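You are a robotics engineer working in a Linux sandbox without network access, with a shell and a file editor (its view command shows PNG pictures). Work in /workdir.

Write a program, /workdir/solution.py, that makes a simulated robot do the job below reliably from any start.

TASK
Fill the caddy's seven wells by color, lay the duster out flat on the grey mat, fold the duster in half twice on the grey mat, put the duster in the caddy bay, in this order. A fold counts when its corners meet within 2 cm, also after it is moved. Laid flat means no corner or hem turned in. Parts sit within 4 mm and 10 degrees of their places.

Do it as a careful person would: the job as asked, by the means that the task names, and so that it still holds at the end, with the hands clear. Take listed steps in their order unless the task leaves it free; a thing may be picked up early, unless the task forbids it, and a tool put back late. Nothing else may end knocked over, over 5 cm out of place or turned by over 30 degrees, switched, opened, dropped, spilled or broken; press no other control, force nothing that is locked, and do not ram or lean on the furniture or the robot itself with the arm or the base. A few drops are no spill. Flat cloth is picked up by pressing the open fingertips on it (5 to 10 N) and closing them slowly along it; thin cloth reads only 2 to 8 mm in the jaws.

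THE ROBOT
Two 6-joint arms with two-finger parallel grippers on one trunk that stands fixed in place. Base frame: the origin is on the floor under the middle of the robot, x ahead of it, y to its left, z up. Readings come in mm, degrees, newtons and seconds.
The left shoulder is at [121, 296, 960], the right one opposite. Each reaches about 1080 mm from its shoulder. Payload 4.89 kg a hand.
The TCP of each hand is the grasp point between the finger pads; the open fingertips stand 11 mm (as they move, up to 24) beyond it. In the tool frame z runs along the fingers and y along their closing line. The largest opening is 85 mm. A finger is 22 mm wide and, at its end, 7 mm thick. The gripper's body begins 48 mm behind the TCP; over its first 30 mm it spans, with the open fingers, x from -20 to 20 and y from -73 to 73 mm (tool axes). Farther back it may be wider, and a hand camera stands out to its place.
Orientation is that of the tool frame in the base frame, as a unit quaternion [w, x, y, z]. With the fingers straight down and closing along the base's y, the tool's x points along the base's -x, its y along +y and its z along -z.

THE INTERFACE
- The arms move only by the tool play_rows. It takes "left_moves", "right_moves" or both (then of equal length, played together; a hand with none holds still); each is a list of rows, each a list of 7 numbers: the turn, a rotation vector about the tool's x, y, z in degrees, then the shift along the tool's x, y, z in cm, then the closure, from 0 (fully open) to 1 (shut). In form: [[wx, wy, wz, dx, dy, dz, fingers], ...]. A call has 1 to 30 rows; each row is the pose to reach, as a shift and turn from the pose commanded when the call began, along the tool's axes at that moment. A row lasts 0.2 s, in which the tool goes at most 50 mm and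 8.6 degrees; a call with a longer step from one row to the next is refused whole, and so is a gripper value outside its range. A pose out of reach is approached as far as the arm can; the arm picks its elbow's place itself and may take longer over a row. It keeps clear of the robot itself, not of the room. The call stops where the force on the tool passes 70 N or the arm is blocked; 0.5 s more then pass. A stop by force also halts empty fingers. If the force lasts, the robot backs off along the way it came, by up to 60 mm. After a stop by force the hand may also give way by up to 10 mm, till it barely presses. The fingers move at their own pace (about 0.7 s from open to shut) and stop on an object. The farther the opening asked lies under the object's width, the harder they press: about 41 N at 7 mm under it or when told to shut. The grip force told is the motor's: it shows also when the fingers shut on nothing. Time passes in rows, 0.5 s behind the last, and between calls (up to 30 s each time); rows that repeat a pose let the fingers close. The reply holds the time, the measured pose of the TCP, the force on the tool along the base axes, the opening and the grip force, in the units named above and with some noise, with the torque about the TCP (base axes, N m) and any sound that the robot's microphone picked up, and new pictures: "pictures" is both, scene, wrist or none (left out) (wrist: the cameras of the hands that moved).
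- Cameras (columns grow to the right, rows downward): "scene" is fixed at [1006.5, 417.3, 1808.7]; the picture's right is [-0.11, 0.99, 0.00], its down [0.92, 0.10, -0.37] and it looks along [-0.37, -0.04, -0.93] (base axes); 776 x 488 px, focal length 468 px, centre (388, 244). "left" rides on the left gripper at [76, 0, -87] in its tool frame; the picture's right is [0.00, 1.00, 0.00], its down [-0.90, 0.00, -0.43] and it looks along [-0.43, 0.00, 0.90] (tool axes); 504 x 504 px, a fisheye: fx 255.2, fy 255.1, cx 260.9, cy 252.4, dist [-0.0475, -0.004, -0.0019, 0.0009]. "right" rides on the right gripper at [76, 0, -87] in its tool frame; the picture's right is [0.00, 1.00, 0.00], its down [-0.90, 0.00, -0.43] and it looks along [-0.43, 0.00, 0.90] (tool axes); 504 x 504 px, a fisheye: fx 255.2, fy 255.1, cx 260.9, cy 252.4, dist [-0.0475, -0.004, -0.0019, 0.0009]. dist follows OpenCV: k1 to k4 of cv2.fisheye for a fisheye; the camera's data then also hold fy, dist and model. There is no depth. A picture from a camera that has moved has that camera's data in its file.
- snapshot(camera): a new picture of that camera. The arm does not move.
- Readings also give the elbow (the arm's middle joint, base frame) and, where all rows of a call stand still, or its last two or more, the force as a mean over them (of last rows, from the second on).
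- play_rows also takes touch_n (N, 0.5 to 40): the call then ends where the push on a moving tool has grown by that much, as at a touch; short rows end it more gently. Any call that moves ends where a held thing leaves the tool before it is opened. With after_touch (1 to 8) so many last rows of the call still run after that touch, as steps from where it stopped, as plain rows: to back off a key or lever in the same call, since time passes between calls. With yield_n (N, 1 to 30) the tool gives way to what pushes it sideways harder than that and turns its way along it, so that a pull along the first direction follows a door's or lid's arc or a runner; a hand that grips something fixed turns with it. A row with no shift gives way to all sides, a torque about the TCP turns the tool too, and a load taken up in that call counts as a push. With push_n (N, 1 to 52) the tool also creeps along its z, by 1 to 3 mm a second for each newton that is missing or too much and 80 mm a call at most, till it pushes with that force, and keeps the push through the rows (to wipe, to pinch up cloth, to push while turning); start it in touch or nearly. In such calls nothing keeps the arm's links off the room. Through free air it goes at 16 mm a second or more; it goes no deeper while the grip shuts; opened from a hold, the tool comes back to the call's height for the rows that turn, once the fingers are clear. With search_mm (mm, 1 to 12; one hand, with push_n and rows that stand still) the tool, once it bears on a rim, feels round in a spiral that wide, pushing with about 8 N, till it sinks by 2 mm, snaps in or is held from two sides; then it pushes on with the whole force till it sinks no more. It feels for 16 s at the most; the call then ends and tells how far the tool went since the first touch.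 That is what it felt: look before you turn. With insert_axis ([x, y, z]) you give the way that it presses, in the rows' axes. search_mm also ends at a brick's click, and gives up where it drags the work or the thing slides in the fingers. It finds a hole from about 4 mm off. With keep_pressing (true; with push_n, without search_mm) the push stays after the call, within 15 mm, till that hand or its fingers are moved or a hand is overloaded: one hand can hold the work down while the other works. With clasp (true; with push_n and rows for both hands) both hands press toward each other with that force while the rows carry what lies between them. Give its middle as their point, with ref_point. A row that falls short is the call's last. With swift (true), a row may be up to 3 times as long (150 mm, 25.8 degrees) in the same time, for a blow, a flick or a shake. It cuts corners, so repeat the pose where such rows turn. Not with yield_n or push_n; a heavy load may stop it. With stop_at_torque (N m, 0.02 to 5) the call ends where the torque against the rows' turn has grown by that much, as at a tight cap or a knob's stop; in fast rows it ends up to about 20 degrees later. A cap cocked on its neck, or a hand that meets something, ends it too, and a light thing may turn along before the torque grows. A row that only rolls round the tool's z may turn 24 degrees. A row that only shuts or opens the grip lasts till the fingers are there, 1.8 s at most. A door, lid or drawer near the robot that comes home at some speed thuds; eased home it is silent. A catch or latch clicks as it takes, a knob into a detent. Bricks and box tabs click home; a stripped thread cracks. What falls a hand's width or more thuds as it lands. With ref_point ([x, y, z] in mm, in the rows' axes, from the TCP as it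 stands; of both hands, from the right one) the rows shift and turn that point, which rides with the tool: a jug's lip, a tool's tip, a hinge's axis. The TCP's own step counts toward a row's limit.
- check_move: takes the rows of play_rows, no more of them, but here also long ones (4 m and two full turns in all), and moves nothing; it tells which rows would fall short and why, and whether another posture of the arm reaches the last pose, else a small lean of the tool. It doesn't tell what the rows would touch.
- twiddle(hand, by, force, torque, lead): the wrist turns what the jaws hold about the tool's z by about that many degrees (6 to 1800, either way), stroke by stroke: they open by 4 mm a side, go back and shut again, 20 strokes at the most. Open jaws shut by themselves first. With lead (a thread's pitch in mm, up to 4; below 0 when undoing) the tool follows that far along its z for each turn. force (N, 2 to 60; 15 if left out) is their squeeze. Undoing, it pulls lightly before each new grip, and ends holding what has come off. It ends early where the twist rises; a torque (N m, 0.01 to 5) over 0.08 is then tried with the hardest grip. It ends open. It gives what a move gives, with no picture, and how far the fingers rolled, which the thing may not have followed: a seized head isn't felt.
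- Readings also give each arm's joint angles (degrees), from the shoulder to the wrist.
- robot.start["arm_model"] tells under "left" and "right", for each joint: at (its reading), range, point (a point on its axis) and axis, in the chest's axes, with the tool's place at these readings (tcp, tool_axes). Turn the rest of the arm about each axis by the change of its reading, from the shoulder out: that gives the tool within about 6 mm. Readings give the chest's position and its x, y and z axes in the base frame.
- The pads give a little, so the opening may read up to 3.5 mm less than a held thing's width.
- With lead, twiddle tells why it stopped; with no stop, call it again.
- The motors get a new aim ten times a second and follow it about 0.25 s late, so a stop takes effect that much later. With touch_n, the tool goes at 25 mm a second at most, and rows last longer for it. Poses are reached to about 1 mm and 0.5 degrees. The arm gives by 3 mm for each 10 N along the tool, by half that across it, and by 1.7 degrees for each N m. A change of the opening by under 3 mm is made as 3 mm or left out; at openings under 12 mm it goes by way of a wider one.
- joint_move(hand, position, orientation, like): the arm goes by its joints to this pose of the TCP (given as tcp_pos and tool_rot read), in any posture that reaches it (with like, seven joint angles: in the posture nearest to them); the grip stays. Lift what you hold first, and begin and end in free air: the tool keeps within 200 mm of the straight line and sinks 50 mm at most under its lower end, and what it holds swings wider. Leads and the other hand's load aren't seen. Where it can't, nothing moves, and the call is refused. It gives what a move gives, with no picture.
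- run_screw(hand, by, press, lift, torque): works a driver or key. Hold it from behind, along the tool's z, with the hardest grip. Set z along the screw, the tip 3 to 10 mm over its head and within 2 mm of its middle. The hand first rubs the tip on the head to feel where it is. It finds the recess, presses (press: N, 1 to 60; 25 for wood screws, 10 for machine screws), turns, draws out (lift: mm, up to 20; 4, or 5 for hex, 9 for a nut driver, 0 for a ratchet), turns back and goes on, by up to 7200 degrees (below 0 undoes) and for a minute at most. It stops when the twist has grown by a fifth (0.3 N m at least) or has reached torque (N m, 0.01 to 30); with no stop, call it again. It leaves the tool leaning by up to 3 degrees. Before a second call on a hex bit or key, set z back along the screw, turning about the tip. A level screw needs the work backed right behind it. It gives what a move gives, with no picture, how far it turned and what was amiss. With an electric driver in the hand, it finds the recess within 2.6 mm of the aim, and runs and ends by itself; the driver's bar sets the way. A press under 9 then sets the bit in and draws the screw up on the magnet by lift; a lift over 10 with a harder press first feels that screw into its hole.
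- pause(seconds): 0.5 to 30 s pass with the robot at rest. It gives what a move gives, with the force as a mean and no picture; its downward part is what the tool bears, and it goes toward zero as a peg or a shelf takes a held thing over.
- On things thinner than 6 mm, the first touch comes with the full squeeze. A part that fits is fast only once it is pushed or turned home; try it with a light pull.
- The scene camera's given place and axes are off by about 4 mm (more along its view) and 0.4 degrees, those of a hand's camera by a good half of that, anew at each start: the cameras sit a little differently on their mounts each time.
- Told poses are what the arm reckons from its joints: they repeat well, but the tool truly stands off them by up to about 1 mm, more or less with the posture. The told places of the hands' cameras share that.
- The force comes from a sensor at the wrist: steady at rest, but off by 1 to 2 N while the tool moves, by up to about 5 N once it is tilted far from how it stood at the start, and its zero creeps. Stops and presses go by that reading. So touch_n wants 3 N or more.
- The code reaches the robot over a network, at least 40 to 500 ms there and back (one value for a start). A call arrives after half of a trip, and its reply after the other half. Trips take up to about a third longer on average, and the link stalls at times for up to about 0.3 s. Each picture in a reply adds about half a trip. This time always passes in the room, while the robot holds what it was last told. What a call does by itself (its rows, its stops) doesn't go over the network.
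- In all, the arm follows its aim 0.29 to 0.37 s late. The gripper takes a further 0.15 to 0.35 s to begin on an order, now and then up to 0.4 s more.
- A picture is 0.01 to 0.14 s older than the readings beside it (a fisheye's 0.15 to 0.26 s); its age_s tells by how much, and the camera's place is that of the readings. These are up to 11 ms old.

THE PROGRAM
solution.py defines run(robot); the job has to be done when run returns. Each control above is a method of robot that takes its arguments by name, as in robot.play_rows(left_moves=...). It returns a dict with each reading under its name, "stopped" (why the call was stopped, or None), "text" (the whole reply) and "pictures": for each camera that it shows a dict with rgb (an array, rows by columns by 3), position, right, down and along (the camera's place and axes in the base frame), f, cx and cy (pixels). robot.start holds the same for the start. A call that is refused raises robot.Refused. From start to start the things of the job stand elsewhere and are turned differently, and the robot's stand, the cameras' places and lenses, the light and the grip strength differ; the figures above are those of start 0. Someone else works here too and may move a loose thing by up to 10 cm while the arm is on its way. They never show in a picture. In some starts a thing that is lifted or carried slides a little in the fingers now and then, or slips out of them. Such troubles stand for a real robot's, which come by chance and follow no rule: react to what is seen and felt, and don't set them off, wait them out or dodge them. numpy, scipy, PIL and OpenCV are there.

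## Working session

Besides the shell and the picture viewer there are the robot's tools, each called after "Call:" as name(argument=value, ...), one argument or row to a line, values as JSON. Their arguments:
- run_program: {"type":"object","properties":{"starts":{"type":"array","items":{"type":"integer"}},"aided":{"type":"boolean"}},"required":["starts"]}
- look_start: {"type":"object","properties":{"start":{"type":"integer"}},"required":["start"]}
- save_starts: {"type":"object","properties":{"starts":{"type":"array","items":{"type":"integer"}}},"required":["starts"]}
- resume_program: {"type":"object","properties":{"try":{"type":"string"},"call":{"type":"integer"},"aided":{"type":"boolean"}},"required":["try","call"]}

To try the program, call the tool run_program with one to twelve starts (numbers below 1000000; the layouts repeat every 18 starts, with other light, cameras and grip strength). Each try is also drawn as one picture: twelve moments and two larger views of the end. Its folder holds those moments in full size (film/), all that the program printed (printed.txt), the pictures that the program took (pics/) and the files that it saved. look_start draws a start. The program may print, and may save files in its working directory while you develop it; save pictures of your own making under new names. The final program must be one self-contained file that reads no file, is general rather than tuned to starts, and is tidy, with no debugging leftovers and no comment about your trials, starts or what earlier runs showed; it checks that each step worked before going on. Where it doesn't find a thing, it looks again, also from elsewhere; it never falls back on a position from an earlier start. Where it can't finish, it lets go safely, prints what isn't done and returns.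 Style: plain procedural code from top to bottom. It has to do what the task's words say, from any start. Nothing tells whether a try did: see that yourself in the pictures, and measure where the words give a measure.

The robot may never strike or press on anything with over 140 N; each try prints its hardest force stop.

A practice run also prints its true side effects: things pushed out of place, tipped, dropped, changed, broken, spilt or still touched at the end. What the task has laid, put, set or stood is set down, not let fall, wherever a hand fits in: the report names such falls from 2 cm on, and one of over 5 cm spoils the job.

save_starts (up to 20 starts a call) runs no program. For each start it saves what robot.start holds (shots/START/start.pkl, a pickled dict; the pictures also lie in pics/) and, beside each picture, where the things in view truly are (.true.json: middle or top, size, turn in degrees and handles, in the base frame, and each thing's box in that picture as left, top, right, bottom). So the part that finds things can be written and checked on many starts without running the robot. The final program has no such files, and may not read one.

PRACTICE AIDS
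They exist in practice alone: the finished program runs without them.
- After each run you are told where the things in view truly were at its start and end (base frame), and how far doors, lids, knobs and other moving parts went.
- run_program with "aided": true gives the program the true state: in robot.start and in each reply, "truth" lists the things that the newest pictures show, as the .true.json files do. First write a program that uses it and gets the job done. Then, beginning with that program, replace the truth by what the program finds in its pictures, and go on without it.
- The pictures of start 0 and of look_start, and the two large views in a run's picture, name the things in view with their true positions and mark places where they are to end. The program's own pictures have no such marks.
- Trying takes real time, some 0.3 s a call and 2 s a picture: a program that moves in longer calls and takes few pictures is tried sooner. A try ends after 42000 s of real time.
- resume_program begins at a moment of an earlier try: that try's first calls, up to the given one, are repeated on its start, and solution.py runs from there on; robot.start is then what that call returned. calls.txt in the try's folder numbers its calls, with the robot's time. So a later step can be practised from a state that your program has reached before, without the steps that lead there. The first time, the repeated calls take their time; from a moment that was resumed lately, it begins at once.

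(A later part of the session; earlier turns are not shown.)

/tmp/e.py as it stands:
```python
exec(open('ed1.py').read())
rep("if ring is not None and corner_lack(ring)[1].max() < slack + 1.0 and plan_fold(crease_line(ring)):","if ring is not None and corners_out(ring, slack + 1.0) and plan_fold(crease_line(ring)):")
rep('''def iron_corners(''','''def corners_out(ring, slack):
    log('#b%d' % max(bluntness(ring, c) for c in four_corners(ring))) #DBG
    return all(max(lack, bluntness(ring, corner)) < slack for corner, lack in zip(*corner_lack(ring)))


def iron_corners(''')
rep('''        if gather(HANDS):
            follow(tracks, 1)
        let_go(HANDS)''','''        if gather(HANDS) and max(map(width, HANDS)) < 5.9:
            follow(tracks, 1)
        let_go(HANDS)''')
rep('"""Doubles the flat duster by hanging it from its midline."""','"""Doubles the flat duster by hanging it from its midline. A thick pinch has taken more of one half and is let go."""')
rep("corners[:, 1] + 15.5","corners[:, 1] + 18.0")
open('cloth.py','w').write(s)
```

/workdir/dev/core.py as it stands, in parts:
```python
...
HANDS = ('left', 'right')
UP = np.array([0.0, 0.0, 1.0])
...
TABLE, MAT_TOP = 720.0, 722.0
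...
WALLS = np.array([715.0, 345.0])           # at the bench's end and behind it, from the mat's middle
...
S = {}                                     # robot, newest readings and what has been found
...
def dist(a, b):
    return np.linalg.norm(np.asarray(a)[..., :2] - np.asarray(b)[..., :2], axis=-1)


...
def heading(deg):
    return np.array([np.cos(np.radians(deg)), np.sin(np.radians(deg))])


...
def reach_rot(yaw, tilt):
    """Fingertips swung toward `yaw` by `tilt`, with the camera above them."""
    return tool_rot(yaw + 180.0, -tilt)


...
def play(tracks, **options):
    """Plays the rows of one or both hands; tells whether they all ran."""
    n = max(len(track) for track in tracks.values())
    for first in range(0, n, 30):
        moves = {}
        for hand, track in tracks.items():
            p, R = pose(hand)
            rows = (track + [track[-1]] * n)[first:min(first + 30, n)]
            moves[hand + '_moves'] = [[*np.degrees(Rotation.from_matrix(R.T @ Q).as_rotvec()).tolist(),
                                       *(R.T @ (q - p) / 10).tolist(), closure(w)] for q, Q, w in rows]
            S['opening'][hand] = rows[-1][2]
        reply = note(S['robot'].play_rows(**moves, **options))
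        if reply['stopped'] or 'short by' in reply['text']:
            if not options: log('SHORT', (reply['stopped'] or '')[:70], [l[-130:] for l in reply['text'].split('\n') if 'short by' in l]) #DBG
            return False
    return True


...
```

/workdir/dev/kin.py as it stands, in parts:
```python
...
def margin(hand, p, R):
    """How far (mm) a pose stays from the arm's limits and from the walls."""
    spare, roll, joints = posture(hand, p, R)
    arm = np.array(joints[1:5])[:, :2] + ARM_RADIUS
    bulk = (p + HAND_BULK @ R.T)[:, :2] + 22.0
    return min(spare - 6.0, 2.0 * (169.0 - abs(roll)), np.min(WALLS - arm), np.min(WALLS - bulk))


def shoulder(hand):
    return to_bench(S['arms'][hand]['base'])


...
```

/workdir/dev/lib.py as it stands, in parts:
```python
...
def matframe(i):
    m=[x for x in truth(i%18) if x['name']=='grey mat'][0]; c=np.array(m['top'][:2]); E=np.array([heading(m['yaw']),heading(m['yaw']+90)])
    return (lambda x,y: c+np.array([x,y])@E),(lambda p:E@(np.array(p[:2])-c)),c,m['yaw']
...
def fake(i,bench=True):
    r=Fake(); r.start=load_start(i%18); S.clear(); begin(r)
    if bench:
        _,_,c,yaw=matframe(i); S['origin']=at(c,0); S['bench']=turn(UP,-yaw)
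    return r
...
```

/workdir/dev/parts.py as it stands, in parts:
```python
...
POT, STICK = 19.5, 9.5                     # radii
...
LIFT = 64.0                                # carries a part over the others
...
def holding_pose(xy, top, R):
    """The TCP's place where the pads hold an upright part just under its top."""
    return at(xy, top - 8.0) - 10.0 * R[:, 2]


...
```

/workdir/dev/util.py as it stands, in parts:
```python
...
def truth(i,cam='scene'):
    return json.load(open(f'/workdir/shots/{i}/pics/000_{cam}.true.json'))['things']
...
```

```bash
cd /workdir/dev; cat kin.py bench.py; cat mv.sh; cat fin.sh; sed -n 1,60p dbg.py 2>/dev/null
```

```text
def read_arms(start):
    """Link lengths of both arms, from the arm model."""
    arms = {}
    for hand, model in start['arm_model'].items():
        pts = np.array(model['point']) + start['chest position']
        n = np.array(model['axis'][1])
        flat = lambda v: np.linalg.norm(v - (v @ n) * n)
        along = np.array(model['axis'][5])
        tool_z = np.array(model['axis'][6])
        wrist = pts[5] + ((pts[6] - pts[5]) @ along) * along
        arms[hand] = dict(base=pts[0], side=(wrist - pts[0]) @ n, upper=flat(pts[3] - pts[1]), fore=flat(pts[4] - pts[3]),
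                          neck=flat(wrist - pts[4]), hand=abs((np.array(model['tcp']) + start['chest position'] - wrist) @ tool_z))
    return arms


def posture(hand, p, R):
    """Spare reach (mm), roll of the last joint (degrees) and the arm's joints as points, elbow up."""
    arm = S['arms'][hand]
    base = to_bench(arm['base'])
    wrist = p - arm['hand'] * R[:, 2]
    d = wrist - base
    phi = np.arctan2(d[1], d[0]) - np.arcsin(np.clip(arm['side'] / np.hypot(d[0], d[1]), -1, 1))
    out, n = np.array([np.cos(phi), np.sin(phi), 0.0]), np.array([-np.sin(phi), np.cos(phi), 0.0])
    u = unit(np.cross(R[:, 2], n))
    e = wrist - arm['neck'] * u - base
    r, h = e @ out, e[2]
    span = np.hypot(r, h)
    a, b = arm['upper'], arm['fore']
    rise = np.arctan2(h, r) + np.arccos(np.clip((a * a + span * span - b * b) / (2 * a * span), -1, 1))
    elbow = base + a * (np.cos(rise) * out + np.sin(rise) * UP)
    roll = np.degrees(np.arctan2(R[:, 1] @ -u, R[:, 0] @ -u))
    return a + b - span, roll, [base, elbow, base + r * out + h * UP, wrist - arm['neck'] * u, wrist, p]


def travel(hand, p, R, opening=None, speed=240.0):
    """To a pose through free air, round the arm's own shoulder, rolling the way that the last joint allows."""
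    p0, R0 = pose(hand)
    r0, r1 = posture(hand, p0, R0)[1], posture(hand, p, R)[1]
    outward = lambda q, z: at(q - S['arms'][hand]['hand'] * z - shoulder(hand), 0.0)
    nearest = min(380.0, *(np.linalg.norm(outward(q, Q[:, 2])) for q, Q in ((p0, R0), (p, R))))
    n = int(max(abs(r1 - r0) / 24.0, dist(p, p0) / 144.0)) + 1
    stops = []
    for t in np.arange(1, n) / n:
        q, z = p0 + t * (p - p0), unit(R0[:, 2] + t * (R[:, 2] - R0[:, 2]))
        q += max(nearest - np.linalg.norm(outward(q, z)), 0.0) * unit(outward(q, z))
        y = unit(np.cross(z, [1.0, 0.0, 0.0]))
        Q = np.column_stack([np.cross(y, z), y, z])
        stops.append((q, Q @ turn(UP, posture(hand, q, Q)[1] - r0 - t * (r1 - r0)), opening))
    return move(hand, *stops, (p, R, opening), speed=speed)


def margin(hand, p, R):
    """How far (mm) a pose stays from the arm's limits and from the walls."""
    spare, roll, joints = posture(hand, p, R)
    arm = np.array(joints[1:5])[:, :2] + ARM_RADIUS
    bulk = (p + HAND_BULK @ R.T)[:, :2] + 22.0
    return min(spare - 6.0, 2.0 * (169.0 - abs(roll)), np.min(WALLS - arm), np.min(WALLS - bulk))


def shoulder(hand):
    return to_bench(S['arms'][hand]['base'])


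def park(hand, wider=0.0):
    """Draws a hand back from the bench, out of the other's way and of the scene camera's view."""
    yaw = wider + (130.0 if hand == 'left' else 90.0)
    p = at(shoulder(hand)[:2] + 420.0 * heading(yaw), 1050.0)
    if np.linalg.norm(pose(hand)[0] - p) > 20.0:
        travel(hand, p, tool_rot(yaw))


def look(hand):
    move(hand, (None, None, None, 1))
    return snap(hand)


def look_from(hand, spot, height, opening=None):
    """A picture of the hand's camera from about this place, the camera above the fingers."""
    ahead = bearing(spot[:2] - shoulder(hand)[:2])
    side = 1.0 if posture(hand, *pose(hand))[1] > -90.0 else -1.0
    options = []
    for short in (0.0, 60.0, 120.0, 200.0):
        for tilt in (12.0, 24.0):
            for yaw in ahead + np.arange(-90.0, 91.0, 10.0):
                R = reach_rot(yaw, tilt)
                p = at(spot[:2] - (0.25 * (height - TABLE) + short) * heading(yaw), height) - R @ LENS
                roll = posture(hand, p, R)[1]
                if margin(hand, p, R) > 0:
                    options.append((short + tilt + abs(yaw - ahead) / 3 + 40 * (roll * side < 0), p, R))
    if not options:
        raise Trouble('a place on the bench is out of sight')
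    travel(hand, *min(options, key=lambda o: o[0])[1:], opening)
    return look(hand)


# ---------------------------------------------------------------- the job

def shift_scene_camera(shift):
    scene = placed(S['robot'].start['pictures']['scene'])
    S['lens_shift']['scene'] += np.array([scene[k] for k in ('right', 'down', 'along')]) @ shift


def find_bench():
    """Sets the bench's frame on the mat, finds the caddy roughly and chooses the hand that leads."""
    for camera in ('scene', 'scene', *HANDS):
        pic = snap(camera)
        centre, yaw, scale, fitting = find_mat(pic)
        if fitting > 0.3:
            break
    else:
        raise Trouble('the mat is not to be seen')
    log('mat', fitting) #DBG
    if camera == 'scene':
        shift_scene_camera((pic['position'] - at(centre, MAT_TOP)) * (1.0 / scale - 1.0))
    S.update(origin=at(centre, 0.0), bench=turn(UP, -yaw))
    S['caddy'] = find_caddy(placed(S['robot'].start['pictures']['scene']), (0.0, 50.0), (750.0, 330.0))[1:]
    S['oblique'] = dist(shoulder('right'), (0.0, 0.0)) > 1000.0
    S['lead'] = 'left' if S['oblique'] else 'right'


def feel_edge(hand, y):
    """Where a light touch finds the bench's edge, which is expected at `y`."""
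    R, start = tool_rot(90.0), np.array([150.0, y - 22.0, TABLE - 9.0 + finger_length(0.0)])
    travel(hand, start + 110.0 * UP, R, 0.0)
    move(hand, (start + [0.0, -12.0, 15.0],), (start + [0.0, -12.0, 0.0],), (start, None, None, 2))
    touched = not move(hand, (start + [0.0, 24.0, 0.0], None, None, 22), touch_n=4.0)
    felt = fingertips(hand)[1] + 11.0
    log('felt', touched, round(felt - EDGE, 1), round(y - EDGE, 1), force(hand).round(1)) #DBG
    move(hand, (start, None, None, 2), (start + 150.0 * UP,))
    return felt if touched else y


def true_bench(hand):
    """Moves the bench's frame, and the scene camera's place with it, to where the hand sees the mat and feels the bench's edge."""
    centre, _, _, fitting = fit_mat(without_hand(look_from(hand, np.array([0.0, -40.0]), 1100.0, 0.0)), np.zeros(2), 0.0)
    x, y = centre * (fitting > 0.35)
    shift = np.array([x, feel_edge(hand, EDGE + y) - EDGE, 0.0])
    shift_scene_camera(shift)
    S.update(origin=S['origin'] + shift @ S['bench'], caddy=(S['caddy'][0] - shift[:2], S['caddy'][1]))
    dbg_bench() #DBG

# mv.sh exp.py 'k=v,...' : build with variant
cd /workdir/dev; sed "s/@V@/$2/" $1 > e.py; sh mk.sh bench.py dbg.py states.py e.py
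cd /workdir/dev; cat core.py kin.py see.py parts.py cloth.py bench.py job.py | grep -v '#DBG$' > ../solution.py; python3 -m py_compile ../solution.py; python3 lint.py ../solution.py


import time
T0=time.time()
def log(*a):
    with open('log.txt','a') as f: print('%4d'%S['now'].get('clock',0),*a,file=f)
def tr(name):
    return [x for x in S['now'].get('truth') or [] if x['name'] in name]
def dbg_part(xy,R):
    T=[to_bench(x['centre'])[:2] for x in tr(('paint pot','wax stick'))]
    if T:
        d=xy-min(T,key=lambda t:dist(t,xy)); log('  seen-true along,left',(axes(bearing(R[:,2]))@d).round(1))
def dbg_parts():
    if 'truth' not in S['now']: return
    S['now'].update(truth=S['robot'].snapshot(camera='scene').get('truth'))
    log('  parts',[(int(x['size'][0]),to_bench(x['centre']).round().astype(int).tolist(),x['tilt']) for x in tr(('paint pot','wax stick'))])
DROP=[]
def dbg_drop(hand,k):
    if k not in DROP: return False
    DROP.remove(k); p,R=pose(hand)
    move(hand,(p,turn(at(heading(bearing(R[:,2])+30+S['now']['clock']*37%120),0),-34 if k<3 else -20)@R)); move(hand,(None,None,width(hand)+8,1),(None,None,None,4)); move(hand,(p,R,0.0)); return True
np.set_printoptions(precision=2,suppress=True,linewidth=170,legacy='1.25')
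def dbg_cloth(tag,cam=None):
    if 'truth' not in S['now']: return
    if cam: note(S['robot'].snapshot(camera=cam))
    d=tr(('duster',))
    if not d: return log(tag,'unseen')
    d=d[0]; C=np.array([to_bench(c) for c in d['own_corners']]); C[:,2]-=722
    G=np.linalg.norm(C[:,None]-C,axis=2); pairs=min(max(G[0,1],G[2,3]),max(G[0,3],G[1,2]))
    log('TRUE',tag,' '.join('(%d,%d,%d)'%tuple(c.round()) for c in C),'top',d['top_z']-722,'open',d['lies_open'],'pairs %d all %d'%(pairs,G.max()),'w',width('left'),width('right'))
MATS=[{'top': [582.0, 547.0, 722.0], 'yaw': -45.0}, {'top': [798.0, 25.0, 722.0], 'yaw': -90.0}, {'top': [582.0, 547.0, 722.0], 'yaw': -45.0}, {'top': [798.0, 25.0, 722.0], 'yaw': -90.0}, {'top': [582.0, 547.0, 722.0], 'yaw': -45.0}, {'top': [582.0, 547.0, 722.0], 'yaw': -45.0}, {'top': [798.0, -25.0, 722.0], 'yaw': -90.0}, {'top': [798.0, -25.0, 722.0], 'yaw': -90.0}, {'top': [582.0, 547.0, 722.0], 'yaw': -45.0}, {'top': [798.0, -125.0, 722.0], 'yaw': -90.0}, {'top': [798.0, 25.0, 722.0], 'yaw': -90.0}, {'top': [582.0, 547.0, 722.0], 'yaw': -45.0}, {'top': [798.0, -25.0, 722.0], 'yaw': -90.0}, {'top': [582.0, 547.0, 722.0], 'yaw': -45.0}, {'top': [798.0, -25.0, 722.0], 'yaw': -90.0}, {'top': [798.0, -25.0, 722.0], 'yaw': -90.0}, {'top': [798.0, 25.0, 722.0], 'yaw': -90.0}, {'top': [582.0, 547.0, 722.0], 'yaw': -45.0}]
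def dbg_begin(robot,start=None):
    begin(robot)
    for h in HANDS: S['opening'][h]=width(h) if width(h)>8 else 0.0
    m=MATS[start%18] if start is not None else [x for x in note(robot.snapshot(camera='scene'))['truth'] if x['name']=='grey mat'][0]
    S['origin']=at(m['top'],0); S['bench']=turn(UP,-m['yaw'])
    S['oblique']=dist(shoulder('right'),(0,0))>1000.
    S['lead']='left' if S['oblique'] else 'right'
    S['caddy']=np.array([508.,42.]),0.
V={}
def dbg_diff(tag,cam):
    note(S['robot'].snapshot(camera=cam)); d=tr(('duster',))
    if not d: return log(tag,'unseen')
    C=np.array([to_bench(c) for c in d[0]['own_corners']])
    log(tag,'span01 %d span32 %d'%(dist(C[0],C[1]),dist(C[3],C[2])),(C[3]-C[0]).round(),(C[2]-C[1]).round(),'w',width('left'),width('right'))
def dbg_bench():
    if 'truth' not in S['now']: return
    m=[x for x in S['robot'].start['truth'] if x['name']=='grey mat'][0]
    log('# bench',to_bench(m['top'])[:2].round(1),round(wrap(m['yaw']+np.degrees(np.arctan2(S['bench'][1,0],S['bench'][0,0]))),2))
SAVED=[]
def dbg_save(tag,ring,pic=None):
    import pickle
    d=tr(('duster',))
    SAVED.append((S['now']['clock'],tag,ring,np.array([to_bench(c) for c in d[0]['own_corners']]) if d else None,S['origin'],S['bench'],dict(S['lens_shift']),pic and {**pic,'rgb':np.nan_to_num(pic['rgb']).astype(np.uint8)}))
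    pickle.dump(SAVED,open('rings.pkl','wb'))
def force(hand):
    return S['bench'] @ S['now'][hand + '_force']
```

```bash
cd /workdir/dev; sed -i "s|if not options: log('SHORT', |if not options or options.get('touch_n') == 6.0: log('SHORT', pose(hand)[0].round(1), S['now'][hand + '_force'], |" core.py; grep -n "SHORT" core.py; sh mv.sh job.py 'until=300'
```

```text
129:            if not options or options.get('touch_n') == 6.0: log('SHORT', pose(hand)[0].round(1), S['now'][hand + '_force'], (reply['stopped'] or '')[:70], [l[-130:] for l in reply['text'].split('\n') if 'short by' in l]) #DBG
```

Call:
run_program(
  starts=[262],
  aided=true,
)

```text
start 262: the program ran to its end; ended at 408 s after 207 calls; force stops 0; side effects: none; picture: runs/165_start262/film.png
truly, at the start (base frame, mm): paint pot middle [1065.0, -381.0, 746.0], turned 90.0 degrees; paint pot middle [1067.0, -164.0, 746.0], turned -118.0 degrees; paint pot middle [944.0, -281.0, 746.0], turned -90.0 degrees; wax stick middle [845.0, -281.0, 745.0], turned -37.0 degrees; wax stick middle [864.0, -209.0, 745.0], turned -16.0 degrees; wax stick middle [821.0, -357.0, 745.0], turned 4.0 degrees; wax stick middle [968.0, -348.0, 745.0], turned -57.0 degrees; duster middle [652.0, -273.0, 734.0], its own corners [[615.0, -212.0, 721.0], [559.0, -262.0, 720.0], [769.0, -301.0, 721.0], [726.0, -175.0, 721.0]], 34% lying open; grey mat top [798.0, 25.0, 722.0], turned -90.0 degrees; caddy bay top [686.0, -483.0, 726.0], turned -90.0 degrees; work shorts middle [768.0, 380.0, 746.0], its own corners (two of the hem, then the upper outer ends) [[845.0, 352.0, 721.0], [668.0, 344.0, 721.0], [779.0, 384.0, 741.0], [789.0, 355.0, 748.0]], the middle of its top edge [840.0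, 339.0, 744.0], 21% lying open
truly, at the end (base frame, mm): paint pot middle [880.0, -416.0, 752.0], turned 73.0 degrees; paint pot middle [879.0, -484.0, 752.0], turned -156.0 degrees; paint pot middle [879.0, -552.0, 752.0], turned -108.0 degrees; wax stick middle [816.0, -408.0, 751.0], turned -49.0 degrees; wax stick middle [816.0, -459.0, 751.0], turned -34.0 degrees; wax stick middle [816.0, -509.0, 751.0], turned -9.0 degrees; wax stick middle [815.0, -559.0, 751.0], turned -75.0 degrees; duster middle [726.0, 10.0, 732.0], its own corners [[655.0, -86.0, 723.0], [773.0, 26.0, 733.0], [900.0, 77.0, 723.0], [683.0, 116.0, 724.0]], 43% lying open; grey mat top [798.0, 25.0, 722.0], turned -90.0 degrees; caddy bay top [686.0, -483.0, 726.0], turned -90.0 degrees; touch-up caddy middle [748.0, -483.0, 738.0], turned -90.0 degrees
Not done: laying the duster flat, folding it twice and putting it in the bay (the duster does not lie flat)
```

```bash
cd /workdir/dev; grep -v colour ../runs/165_start262/log.txt | head -80
```

```text
   0 mat 1.0
   8 true_up left 1.04 0.1
  14 true_up right 0.61 -3.0
  17 sight_caddy 0.93 [515.   42.5] 0.0
  17 read_caddy 7 [515.63  42.06] -0.2 4.3
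  19 sight_caddy 0.92 [515.63  39.56] 0.0
  19 read_caddy 7 [514.93  40.09] -0.17 0.2
  19 labels [[201, 218, 220], [69, 123, 97], [43, 80, 133], [206, 192, 97], [113, 41, 30], [79, 55, 30], [5, 8, 9]]
  23 survey 14 [(0, '|', [413, 265], -0.84, -0.34), (1, '|', [198, 264], -0.59, -0.45), (2, '|', [315, 145], -0.8, -0.06), (3, '|', [312, 48], -0.89, -0.54), (4, '|', [242, 66], -0.75, -0.38), (5, '|', [387, 23], -0.78, -0.61), (6, '|', [379, 167], -0.76, -0.27)]
  23  plan 5 [ 0.3 48.  36.  35. ]
  26  close [389.7   24.32] 9.0 0.9
  26   seen-true along,left [ 1.3 -1.3]
  36  well [1.03 1.24] 9.62 0.92
  41  peck [0. 0.] 725.9 18.7
  45  plan 3 [ 0.3 54.  42.  35. ]
  48  close [313.13  49.62] 8.9 0.83
  48   seen-true along,left [ 1.7 -0.3]
  58  well [-0.16  0.36] 9.66 0.9
  63  peck [0. 0.] 726.5 19.2
  66  plan 4 [ 0.6 54.  36.  35. ]
  70  close [241.62  67.96] 8.7 1.0
  70   seen-true along,left [ 1.2 -1.1]
  80  well [ 0.09 -0.19] 9.53 0.99
  85  peck [0. 0.] 726.6 19.2
  88  plan 2 [ 0.6 48.  30.  35. ]
  91  close [313.88 147.54] 18.5 1.0
  91   seen-true along,left [ 1.2 -1.2]
 102  well [ 0.01 -0.24] 19.18 0.96
 108  peck [0. 0.] 726.0 38.7
 111  plan 6 [ 0.3 48.  30.  35. ]
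 114  close [381.26 171.08] 8.6 1.0
 114   seen-true along,left [ 1.2 -1.6]
 124  well [0.07 0.06] 9.79 0.99
 129  peck [0. 0.] 726.4 19.2
 133  plan 0 [ 1.6 60.  42.  35. ]
 136  close [414.21 268.53] 18.8 0.96
 136   seen-true along,left [ 1.2 -1.2]
 147  well [-0.12  0.32] 19.42 0.97
 153  peck [0. 0.] 725.5 38.7
 156  plan 1 [15.1 78.  36.  43. ]
 160  close [196.37 271.6 ] 18.6 1.0
 160   seen-true along,left [ 1.  -0.6]
 171  well [0.67 0.12] 19.42 0.97
 177  peck [0. 0.] 725.8 38.7
 183 sight_caddy 0.51 [514.01  39.26] 0.0
 183 WELLS
 183   parts [(39, [447, 83, 752], 0), (39, [515, 82, 752], 0), (39, [583, 82, 752], 0), (19, [439, 19, 751], 0), (19, [490, 19, 751], 0), (19, [540, 19, 751], 0), (19, [590, 18, 751], 0)]
 201 felt True 1.4 -0.3 [-0.5 -1.5  0. ]
 203 # bench [-2.8  0.9] -0.16
 206 TRUE survey (234,-183,-1) (284,-239,-2) (323,-29,-1) (197,-72,-1) top 47.0 open 0.34 pairs 133 all 213 w 0.0 0.0
 206 drag [204.32 -74.  ] 45 (227.6173375357864, 70.0)
 210   corner right [204.32 -74.  ] [-1.66  0.27]
 222   gathered [(7.3, 8.8)] 
 226 SHORT [179.8 -59.7 807.3] [-0.1, 0.2, 0.7] stopped in row 5 (right hand): the held thing left the tool; the comma []
 226 LOST [0.0, 0.0]
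 233 TRUE survey (226,-193,-1) (286,-237,-2) (308,-19,-1) (184,-83,1) top 47.0 open 0.37 pairs 139 all 219 w 0.0 44.7
 233 drag [336.79  -6.76] -169 (215.5780355129307, 70.0)
 239   corner right [336.79  -6.76] [-1.96  6.22]
 247   gathered [(8.0, 2.1)] 
 266 TRUE survey (154,-112,1) (126,-3,1) (-157,-41,1) (-27,-8,15) top 43.0 open 0.33 pairs 134 all 318 w 0.0 44.7
 266 drag [ 155.82 -108.02] -153 (360.0, 250.0)
 271   corner right [ 155.82 -108.02] [-3.24 -4.11]
 285   gathered [(6.7, 6.0)] 
 307 TRUE survey (278,-136,-1) (67,-68,4) (-76,-64,6) (89,-72,1) top 28.0 open 0.37 pairs 199 all 361 w 0.0 44.7
 307 # rope 357
 307 # stretch
 316   corner left [-74.32 -68.55] [-2.62 -1.44]
 318   corner right [ 275.98 -125.48] [ 2.   -5.52]
 326   gathered [(8.3, 2.1), (6.7, 2.3)] 
 334 SHORT [148.6  88.5 987.6] [-0.9, 8.2, 0.0] stopped in row 3 (right hand): the force on the tool changed by as muc []
 334   taut 293.0 2.1 2.3
 351 TRUE survey (171,-126,1) (-30,-26,0) (-168,-123,2) (28,-4,8) top 28.0 open 0.42 pairs 187 all 339 w 45.2 44.5
 351 lay 7.0 [ 175. -112.] [30. -7.] [ 0. -1.] True
 362   corner left [30.13 -6.53] [-0.01  1.68]
 363   corner right [ 174.95 -112.05] [-1.33 -3.53]
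 381   gathered [(7.8, 1.6), (7.3, 3.9)] 
 389 SHORT [  96.4  125.1 1036.4] [-0.5, 2.5, 0.0] stopped in row 4 (right hand): the force on the tool changed by as muc []
 389   taut 184.0 1.6 2.1
 399 TROUBLE the duster does not lie flat
 407 END 644.3028111457825
```

```bash
cd /workdir/dev; cat > t91.py <<'E'
from lib import *
log=lambda *a:0
for s in range(18):
    fake(s); _,tb,_,_=matframe(s)
    P=[(tb(x['centre']),x['name']) for x in truth(s) if x['name'] in('paint pot','wax stick')]
    obl=dist(shoulder('right'),(0,0))>1000; hand='left' if obl else 'right'
    out=[]
    for p,n in P:
        rad=POT if 'pot' in n else STICK
        need=[]
        for a in range(0,360,20):
            q=p+100*heading(a)
            if (q>WALLS-rad).any(): continue
            for tilt in (35,27,43,51,59,67,75,99):
                if tilt==99: break
                ok=False
                for yaw in np.arange(0,180,6.):
                    R=reach_rot(yaw,tilt); pp=holding_pose(q,TABLE+52,R)
                    if min(margin(hand,pp,R),margin(hand,pp+LIFT*UP,R))>0: ok=True;break
                if ok: break
            need.append(tilt)
        if max(need)>43: out.append((p.round().tolist(),[t for t in need if t>43]))
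    print(s,hand,shoulder(hand).round(),out)
E
python3 t91.py
```

```text
0 left [-279. -459.  960.] [([391.0, 226.0], [99]), ([230.0, 301.0], [51, 51])]
1 right [ 445. -738.  960.] [([283.0, 240.0], [51])]
2 left [-279. -459.  960.] [([410.0, 233.0], [51, 99, 99])]
3 right [ 445. -738.  960.] [([277.0, 220.0], [51, 99, 51]), ([389.0, 228.0], [51, 51])]
4 left [-279. -459.  960.] [([385.0, 240.0], [59, 99])]
5 left [-279. -459.  960.] [([370.0, 279.0], [99])]
6 right [ 395. -738.  960.] []
7 right [ 395. -738.  960.] []
8 left [-279. -459.  960.] [([365.0, 259.0], [99])]
9 right [ 295. -738.  960.] [([437.0, 227.0], [51, 99, 59]), ([264.0, 228.0], [51, 51])]
10 right [ 445. -738.  960.] [([189.0, 269.0], [99, 51])]
11 left [-279. -459.  960.] [([462.0, 170.0], [51, 59, 51])]
12 right [ 395. -738.  960.] []
13 left [-279. -459.  960.] []
14 right [ 395. -738.  960.] [([281.0, 257.0], [99])]
15 right [ 395. -738.  960.] [([194.0, 270.0], [99, 99, 99])]
16 right [ 445. -738.  960.] [([244.0, 223.0], [99, 99, 99, 51])]
17 left [-279. -459.  960.] [([385.0, 258.0], [51, 99])]
```

```bash
cd /workdir/dev; cat > t92.py <<'E'
from lib import *
log=lambda *a:0
for s,hands in ((10,HANDS[::-1]),(9,['right']),(0,HANDS)):
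  fake(s); print(S['arms'])
  for hand in hands:
    print(s,hand,shoulder(hand).round())
    xs=np.arange(-20,701,40); print('    ',*['%3d'%x for x in xs])
    for y in (335,325,315,305,290,270,240,200,150,100,0,-100,-200,-250):
        row=[]
        for x in xs:
            q=np.array([x,y],float)
            for tilt in (35,27,43,51,59,67,75,19,11,0,99):
                if tilt==99: break
                ok=False
                for yaw in np.arange(-60,240,6.):
                    R=reach_rot(yaw,tilt); pp=holding_pose(q,TABLE+52,R)
                    if min(margin(hand,pp,R),margin(hand,pp+LIFT*UP,R))>0: ok=True;break
                if ok: break
            row.append('  .' if tilt==35 else '%3d'%tilt)
        print('%4d'%y,*row)
E
python3 t92.py
```

```text
{'left': {'base': array([ 60. , 419.9, 959.9]), 'side': -133.98677999999998, 'upper': 425.00750032351107, 'fore': 392.0477127819553, 'neck': 99.95787122971491, 'hand': 242.02003993111802}, 'right': {'base': array([  60. , -420.1,  959.9]), 'side': 133.98874999999998, 'upper': 424.9891253045637, 'fore': 391.9499202599993, 'neck': 100.02465773250366, 'hand': 242.0201449643101}}
10 right [ 445. -738.  960.]
     -20  20  60 100 140 180 220 260 300 340 380 420 460 500 540 580 620 660 700
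 335  99  99  99  99  99  99  99  99  99  99  99  99  99  99  99  99  99  99  99
 325  99  99  99  99  99  99  99  99  59  51  51  51  51  51  99  99  99  99  99
 315  99  99  99  99  99  99  99  51  51  43  43  43  43  43  99  99  99  99  99
 305  99  99  99  99  99  99  51  43  43  43   .   .   .   .  51  51  99  99  99
 290  99  99  99  99  99  51  43   .   .   .   .   .   .   .   .  43  43  59  99
 270  99  99  99  51  43   .   .   .   .   .   .   .   .   .   .   .   .  51  99
 240  99  51  43   .   .   .   .   .   .   .   .   .   .   .   .   .   .  43  51
 200  43   .   .   .   .   .   .   .   .   .   .   .   .   .   .   .   .   .  43
 150   .   .   .   .   .   .   .   .   .   .   .   .   .   .   .   .   .   .  43
 100   .   .   .   .   .   .   .   .   .   .   .   .   .   .   .   .   .   .  43
   0   .   .   .   .   .   .   .   .   .   .   .   .   .   .   .   .   .   .  43
-100   .   .   .   .   .   .   .   .   .   .   .   .   .   .   .   .   .   .  43
-200   .   .   .   .   .   .   .   .   .   .   .   .   .   .   .   .   .   .  43
-250   .   .   .   .   .   .   .   .   .   .   .   .   .   .   .   .   .   .  43
10 left [-395. -738.  960.]
     -20  20  60 100 140 180 220 260 300 340 380 420 460 500 540 580 620 660 700
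 335  99  99  99  99  99  99  99  99  99  99  99  99  99  99  99  99  99  99  99
 325  99  99  99  99  99  99  99  99  99  99  99  99  99  99  99  99  99  99  99
 315  99  99  99  99  99  99  99  99  99  99  99  99  99  99  99  99  99  99  99
 305  99  99  99  99  99  99  99  99  99  99  99  99  99  99  99  99  99  99  99
 290  99  99  99  99  99  99  99  99  99  99  99  99  99  99  99  99  99  99  99
 270  99  99  99  99  99  99  99  99  99  99  99  99  99  99  99  99  99  99  99
 240  43  51  99  99  99  99  99  99  99  99  99  99  99  99  99  99  99  99  99
 200   .   .   .  43  99  99  99  99  99  99  99  99  99  99  99  99  99  99  99
 150   .   .   .   .   .  43  99  99  99  99  99  99  99  99  99  99  99  99  99
 100   .   .   .   .   .   .   .  51  99  99  99  99  99  99  99  99  99  99  99
   0   .   .   .   .   .   .   .   .   .   .  51  99  99  99  99  99  99  99  99
-100   .   .   .   .   .   .   .   .   .   .   .   .  51  99  99  99  99  99  99
-200   .   .   .   .   .   .   .   .   .   .   .   .   .   .  99  99  99  99  99
-250   .   .   .   .   .   .   .   .   .   .   .   .   .   .  43  99  99  99  99
{'left': {'base': array([ 60., 420., 960.]), 'side': -133.97825999999998, 'upper': 425.000653290774, 'fore': 392.03907185353006, 'neck': 99.98422240233569, 'hand': 242.06008240704065}, 'right': {'base': array([  60., -420.,  960.]), 'side': 134.0101, 'upper': 424.983028271127, 'fore': 391.94889570164435, 'neck': 100.05614849482507, 'hand': 242.07043759873696}}
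9 right [ 295. -738.  960.]
     -20  20  60 100 140 180 220 260 300 340 380 420 460 500 540 580 620 660 700
 335  99  99  99  99  99  99  99  99  99  99  99  99  99  99  99  99  99  99  99
 325  99  99  99  99  99  51  51  51  51  51  51  59  99  99  99  99  99  99  99
 315  99  99  99  51  51  43  43  43  43  43  43  43  51  59  99  99  99  99  99
 305  99  99  51  43  43  43   .   .   .   .  43  43  43  51  51  99  99  99  99
 290  99  51  43  43   .   .   .   .   .   .   .   .   .  43  43  99  99  99  99
 270  43   .   .   .   .   .   .   .   .   .   .   .   .   .   .  43  99  99  99
 240   .   .   .   .   .   .   .   .   .   .   .   .   .   .   .   .   .  43  99
 200   .   .   .   .   .   .   .   .   .   .   .   .   .   .   .   .   .   .  51
 150   .   .   .   .   .   .   .   .   .   .   .   .   .   .   .   .   .   .  43
 100   .   .   .   .   .   .   .   .   .   .   .   .   .   .   .   .   .   .  43
   0   .   .   .   .   .   .   .   .   .   .   .   .   .   .   .   .   .   .  43
-100   .   .   .   .   .   .   .   .   .   .   .   .   .   .   .   .   .   .  43
-200   .   .   .   .   .   .   .   .   .   .   .   .   .   .   .   .   .   .  43
-250   .   .   .   .   .   .   .   .   .   .   .   .   .   .   .   .   .   .  43
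{'left': {'base': array([ 60.1, 419.9, 960. ]), 'side': -134.03040000000001, 'upper': 424.99049226493963, 'fore': 392.02006178579467, 'neck': 99.9890203442457, 'hand': 241.99029186907015}, 'right': {'base': array([  60.1, -420.1,  960. ]), 'side': 133.92684, 'upper': 425.02156946887914, 'fore': 391.99195018707616, 'neck': 99.98103849694677, 'hand': 242.03002482538403}}
0 left [-279. -459.  960.]
     -20  20  60 100 140 180 220 260 300 340 380 420 460 500 540 580 620 660 700
 335  51  51  51  51  51  51  51  51  51  51  51  99  99  99  99  99  99  99  99
 325  43  43  43  43  43  43  43  43  43  43  43  51  99  99  99  99  99  99  99
 315  43  43  43  43  43  43  43  43  43  43  43  43  99  99  99  99  99  99  99
 305   .   .   .   .   .   .   .   .   .   .   .  43  59  99  99  99  99  99  99
 290   .   .   .   .   .   .   .   .   .   .   .   .  43  99  99  99  99  99  99
 270   .   .   .   .   .   .   .   .   .   .   .   .   .  51  99  99  99  99  99
 240   .   .   .   .   .   .   .   .   .   .   .   .   .  43  99  99  99  99  99
 200   .   .   .   .   .   .   .   .   .   .   .   .   .   .  43  99  99  99  99
 150   .   .   .   .   .   .   .   .   .   .   .   .   .   .   .  43  99  99  99
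 100   .   .   .   .   .   .   .   .   .   .   .   .   .   .   .   .  43  99  99
   0   .   .   .   .   .   .   .   .   .   .   .   .   .   .   .   .   .   .  99
-100   .   .   .   .   .   .   .   .   .   .   .   .   .   .   .   .   .   .  43
-200   .   .   .   .   .   .   .   .   .   .   .   .   .   .   .   .   .   .  43
-250   .   .   .   .   .   .   .   .   .   .   .   .   .   .   .   .   .   .  43
0 right [  315. -1053.   960.]
     -20  20  60 100 140 180 220 260 300 340 380 420 460 500 540 580 620 660 700
 335  99  99  99  99  99  99  99  99  99  99  99  99  99  99  99  99  99  99  99
 325  99  99  99  99  99  99  99  99  99  99  99  99  99  99  99  99  99  99  99
 315  99  99  99  99  99  99  99  99  99  99  99  99  99  99  99  99  99  99  99
 305  99  99  99  99  99  99  99  99  99  99  99  99  99  99  99  99  99  99  99
 290  99  99  99  99  99  99  99  99  99  99  99  99  99  99  99  99  99  99  99
 270  99  99  99  99  99  99  99  99  99  99  99  99  99  99  99  99  99  99  99
 240  99  99  99  99  99  99  99  99  99  99  99  99  99  99  99  99  99  99  99
 200  99  99  99  99  99  99  99  99  99  99  99  99  99  99  99  99  99  99  99
 150  99  99  99  99  99  99  99  99  99  99  99  99  99  99  99  99  99  99  99
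 100  99  99  99  99  99  99  99  99  99  99  99  99  99  99  99  99  99  99  99
   0  99  99  99  99  51  51  43  43  43  43  43  43  51  51  99  99  99  99  99
-100   .   .   .   .   .   .   .   .   .   .   .   .   .   .   .   .   .   .  51
-200   .   .   .   .   .   .   .   .   .   .   .   .   .   .   .   .   .   .  43
-250   .   .   .   .   .   .   .   .   .   .   .   .   .   .   .   .   .   .  43
```

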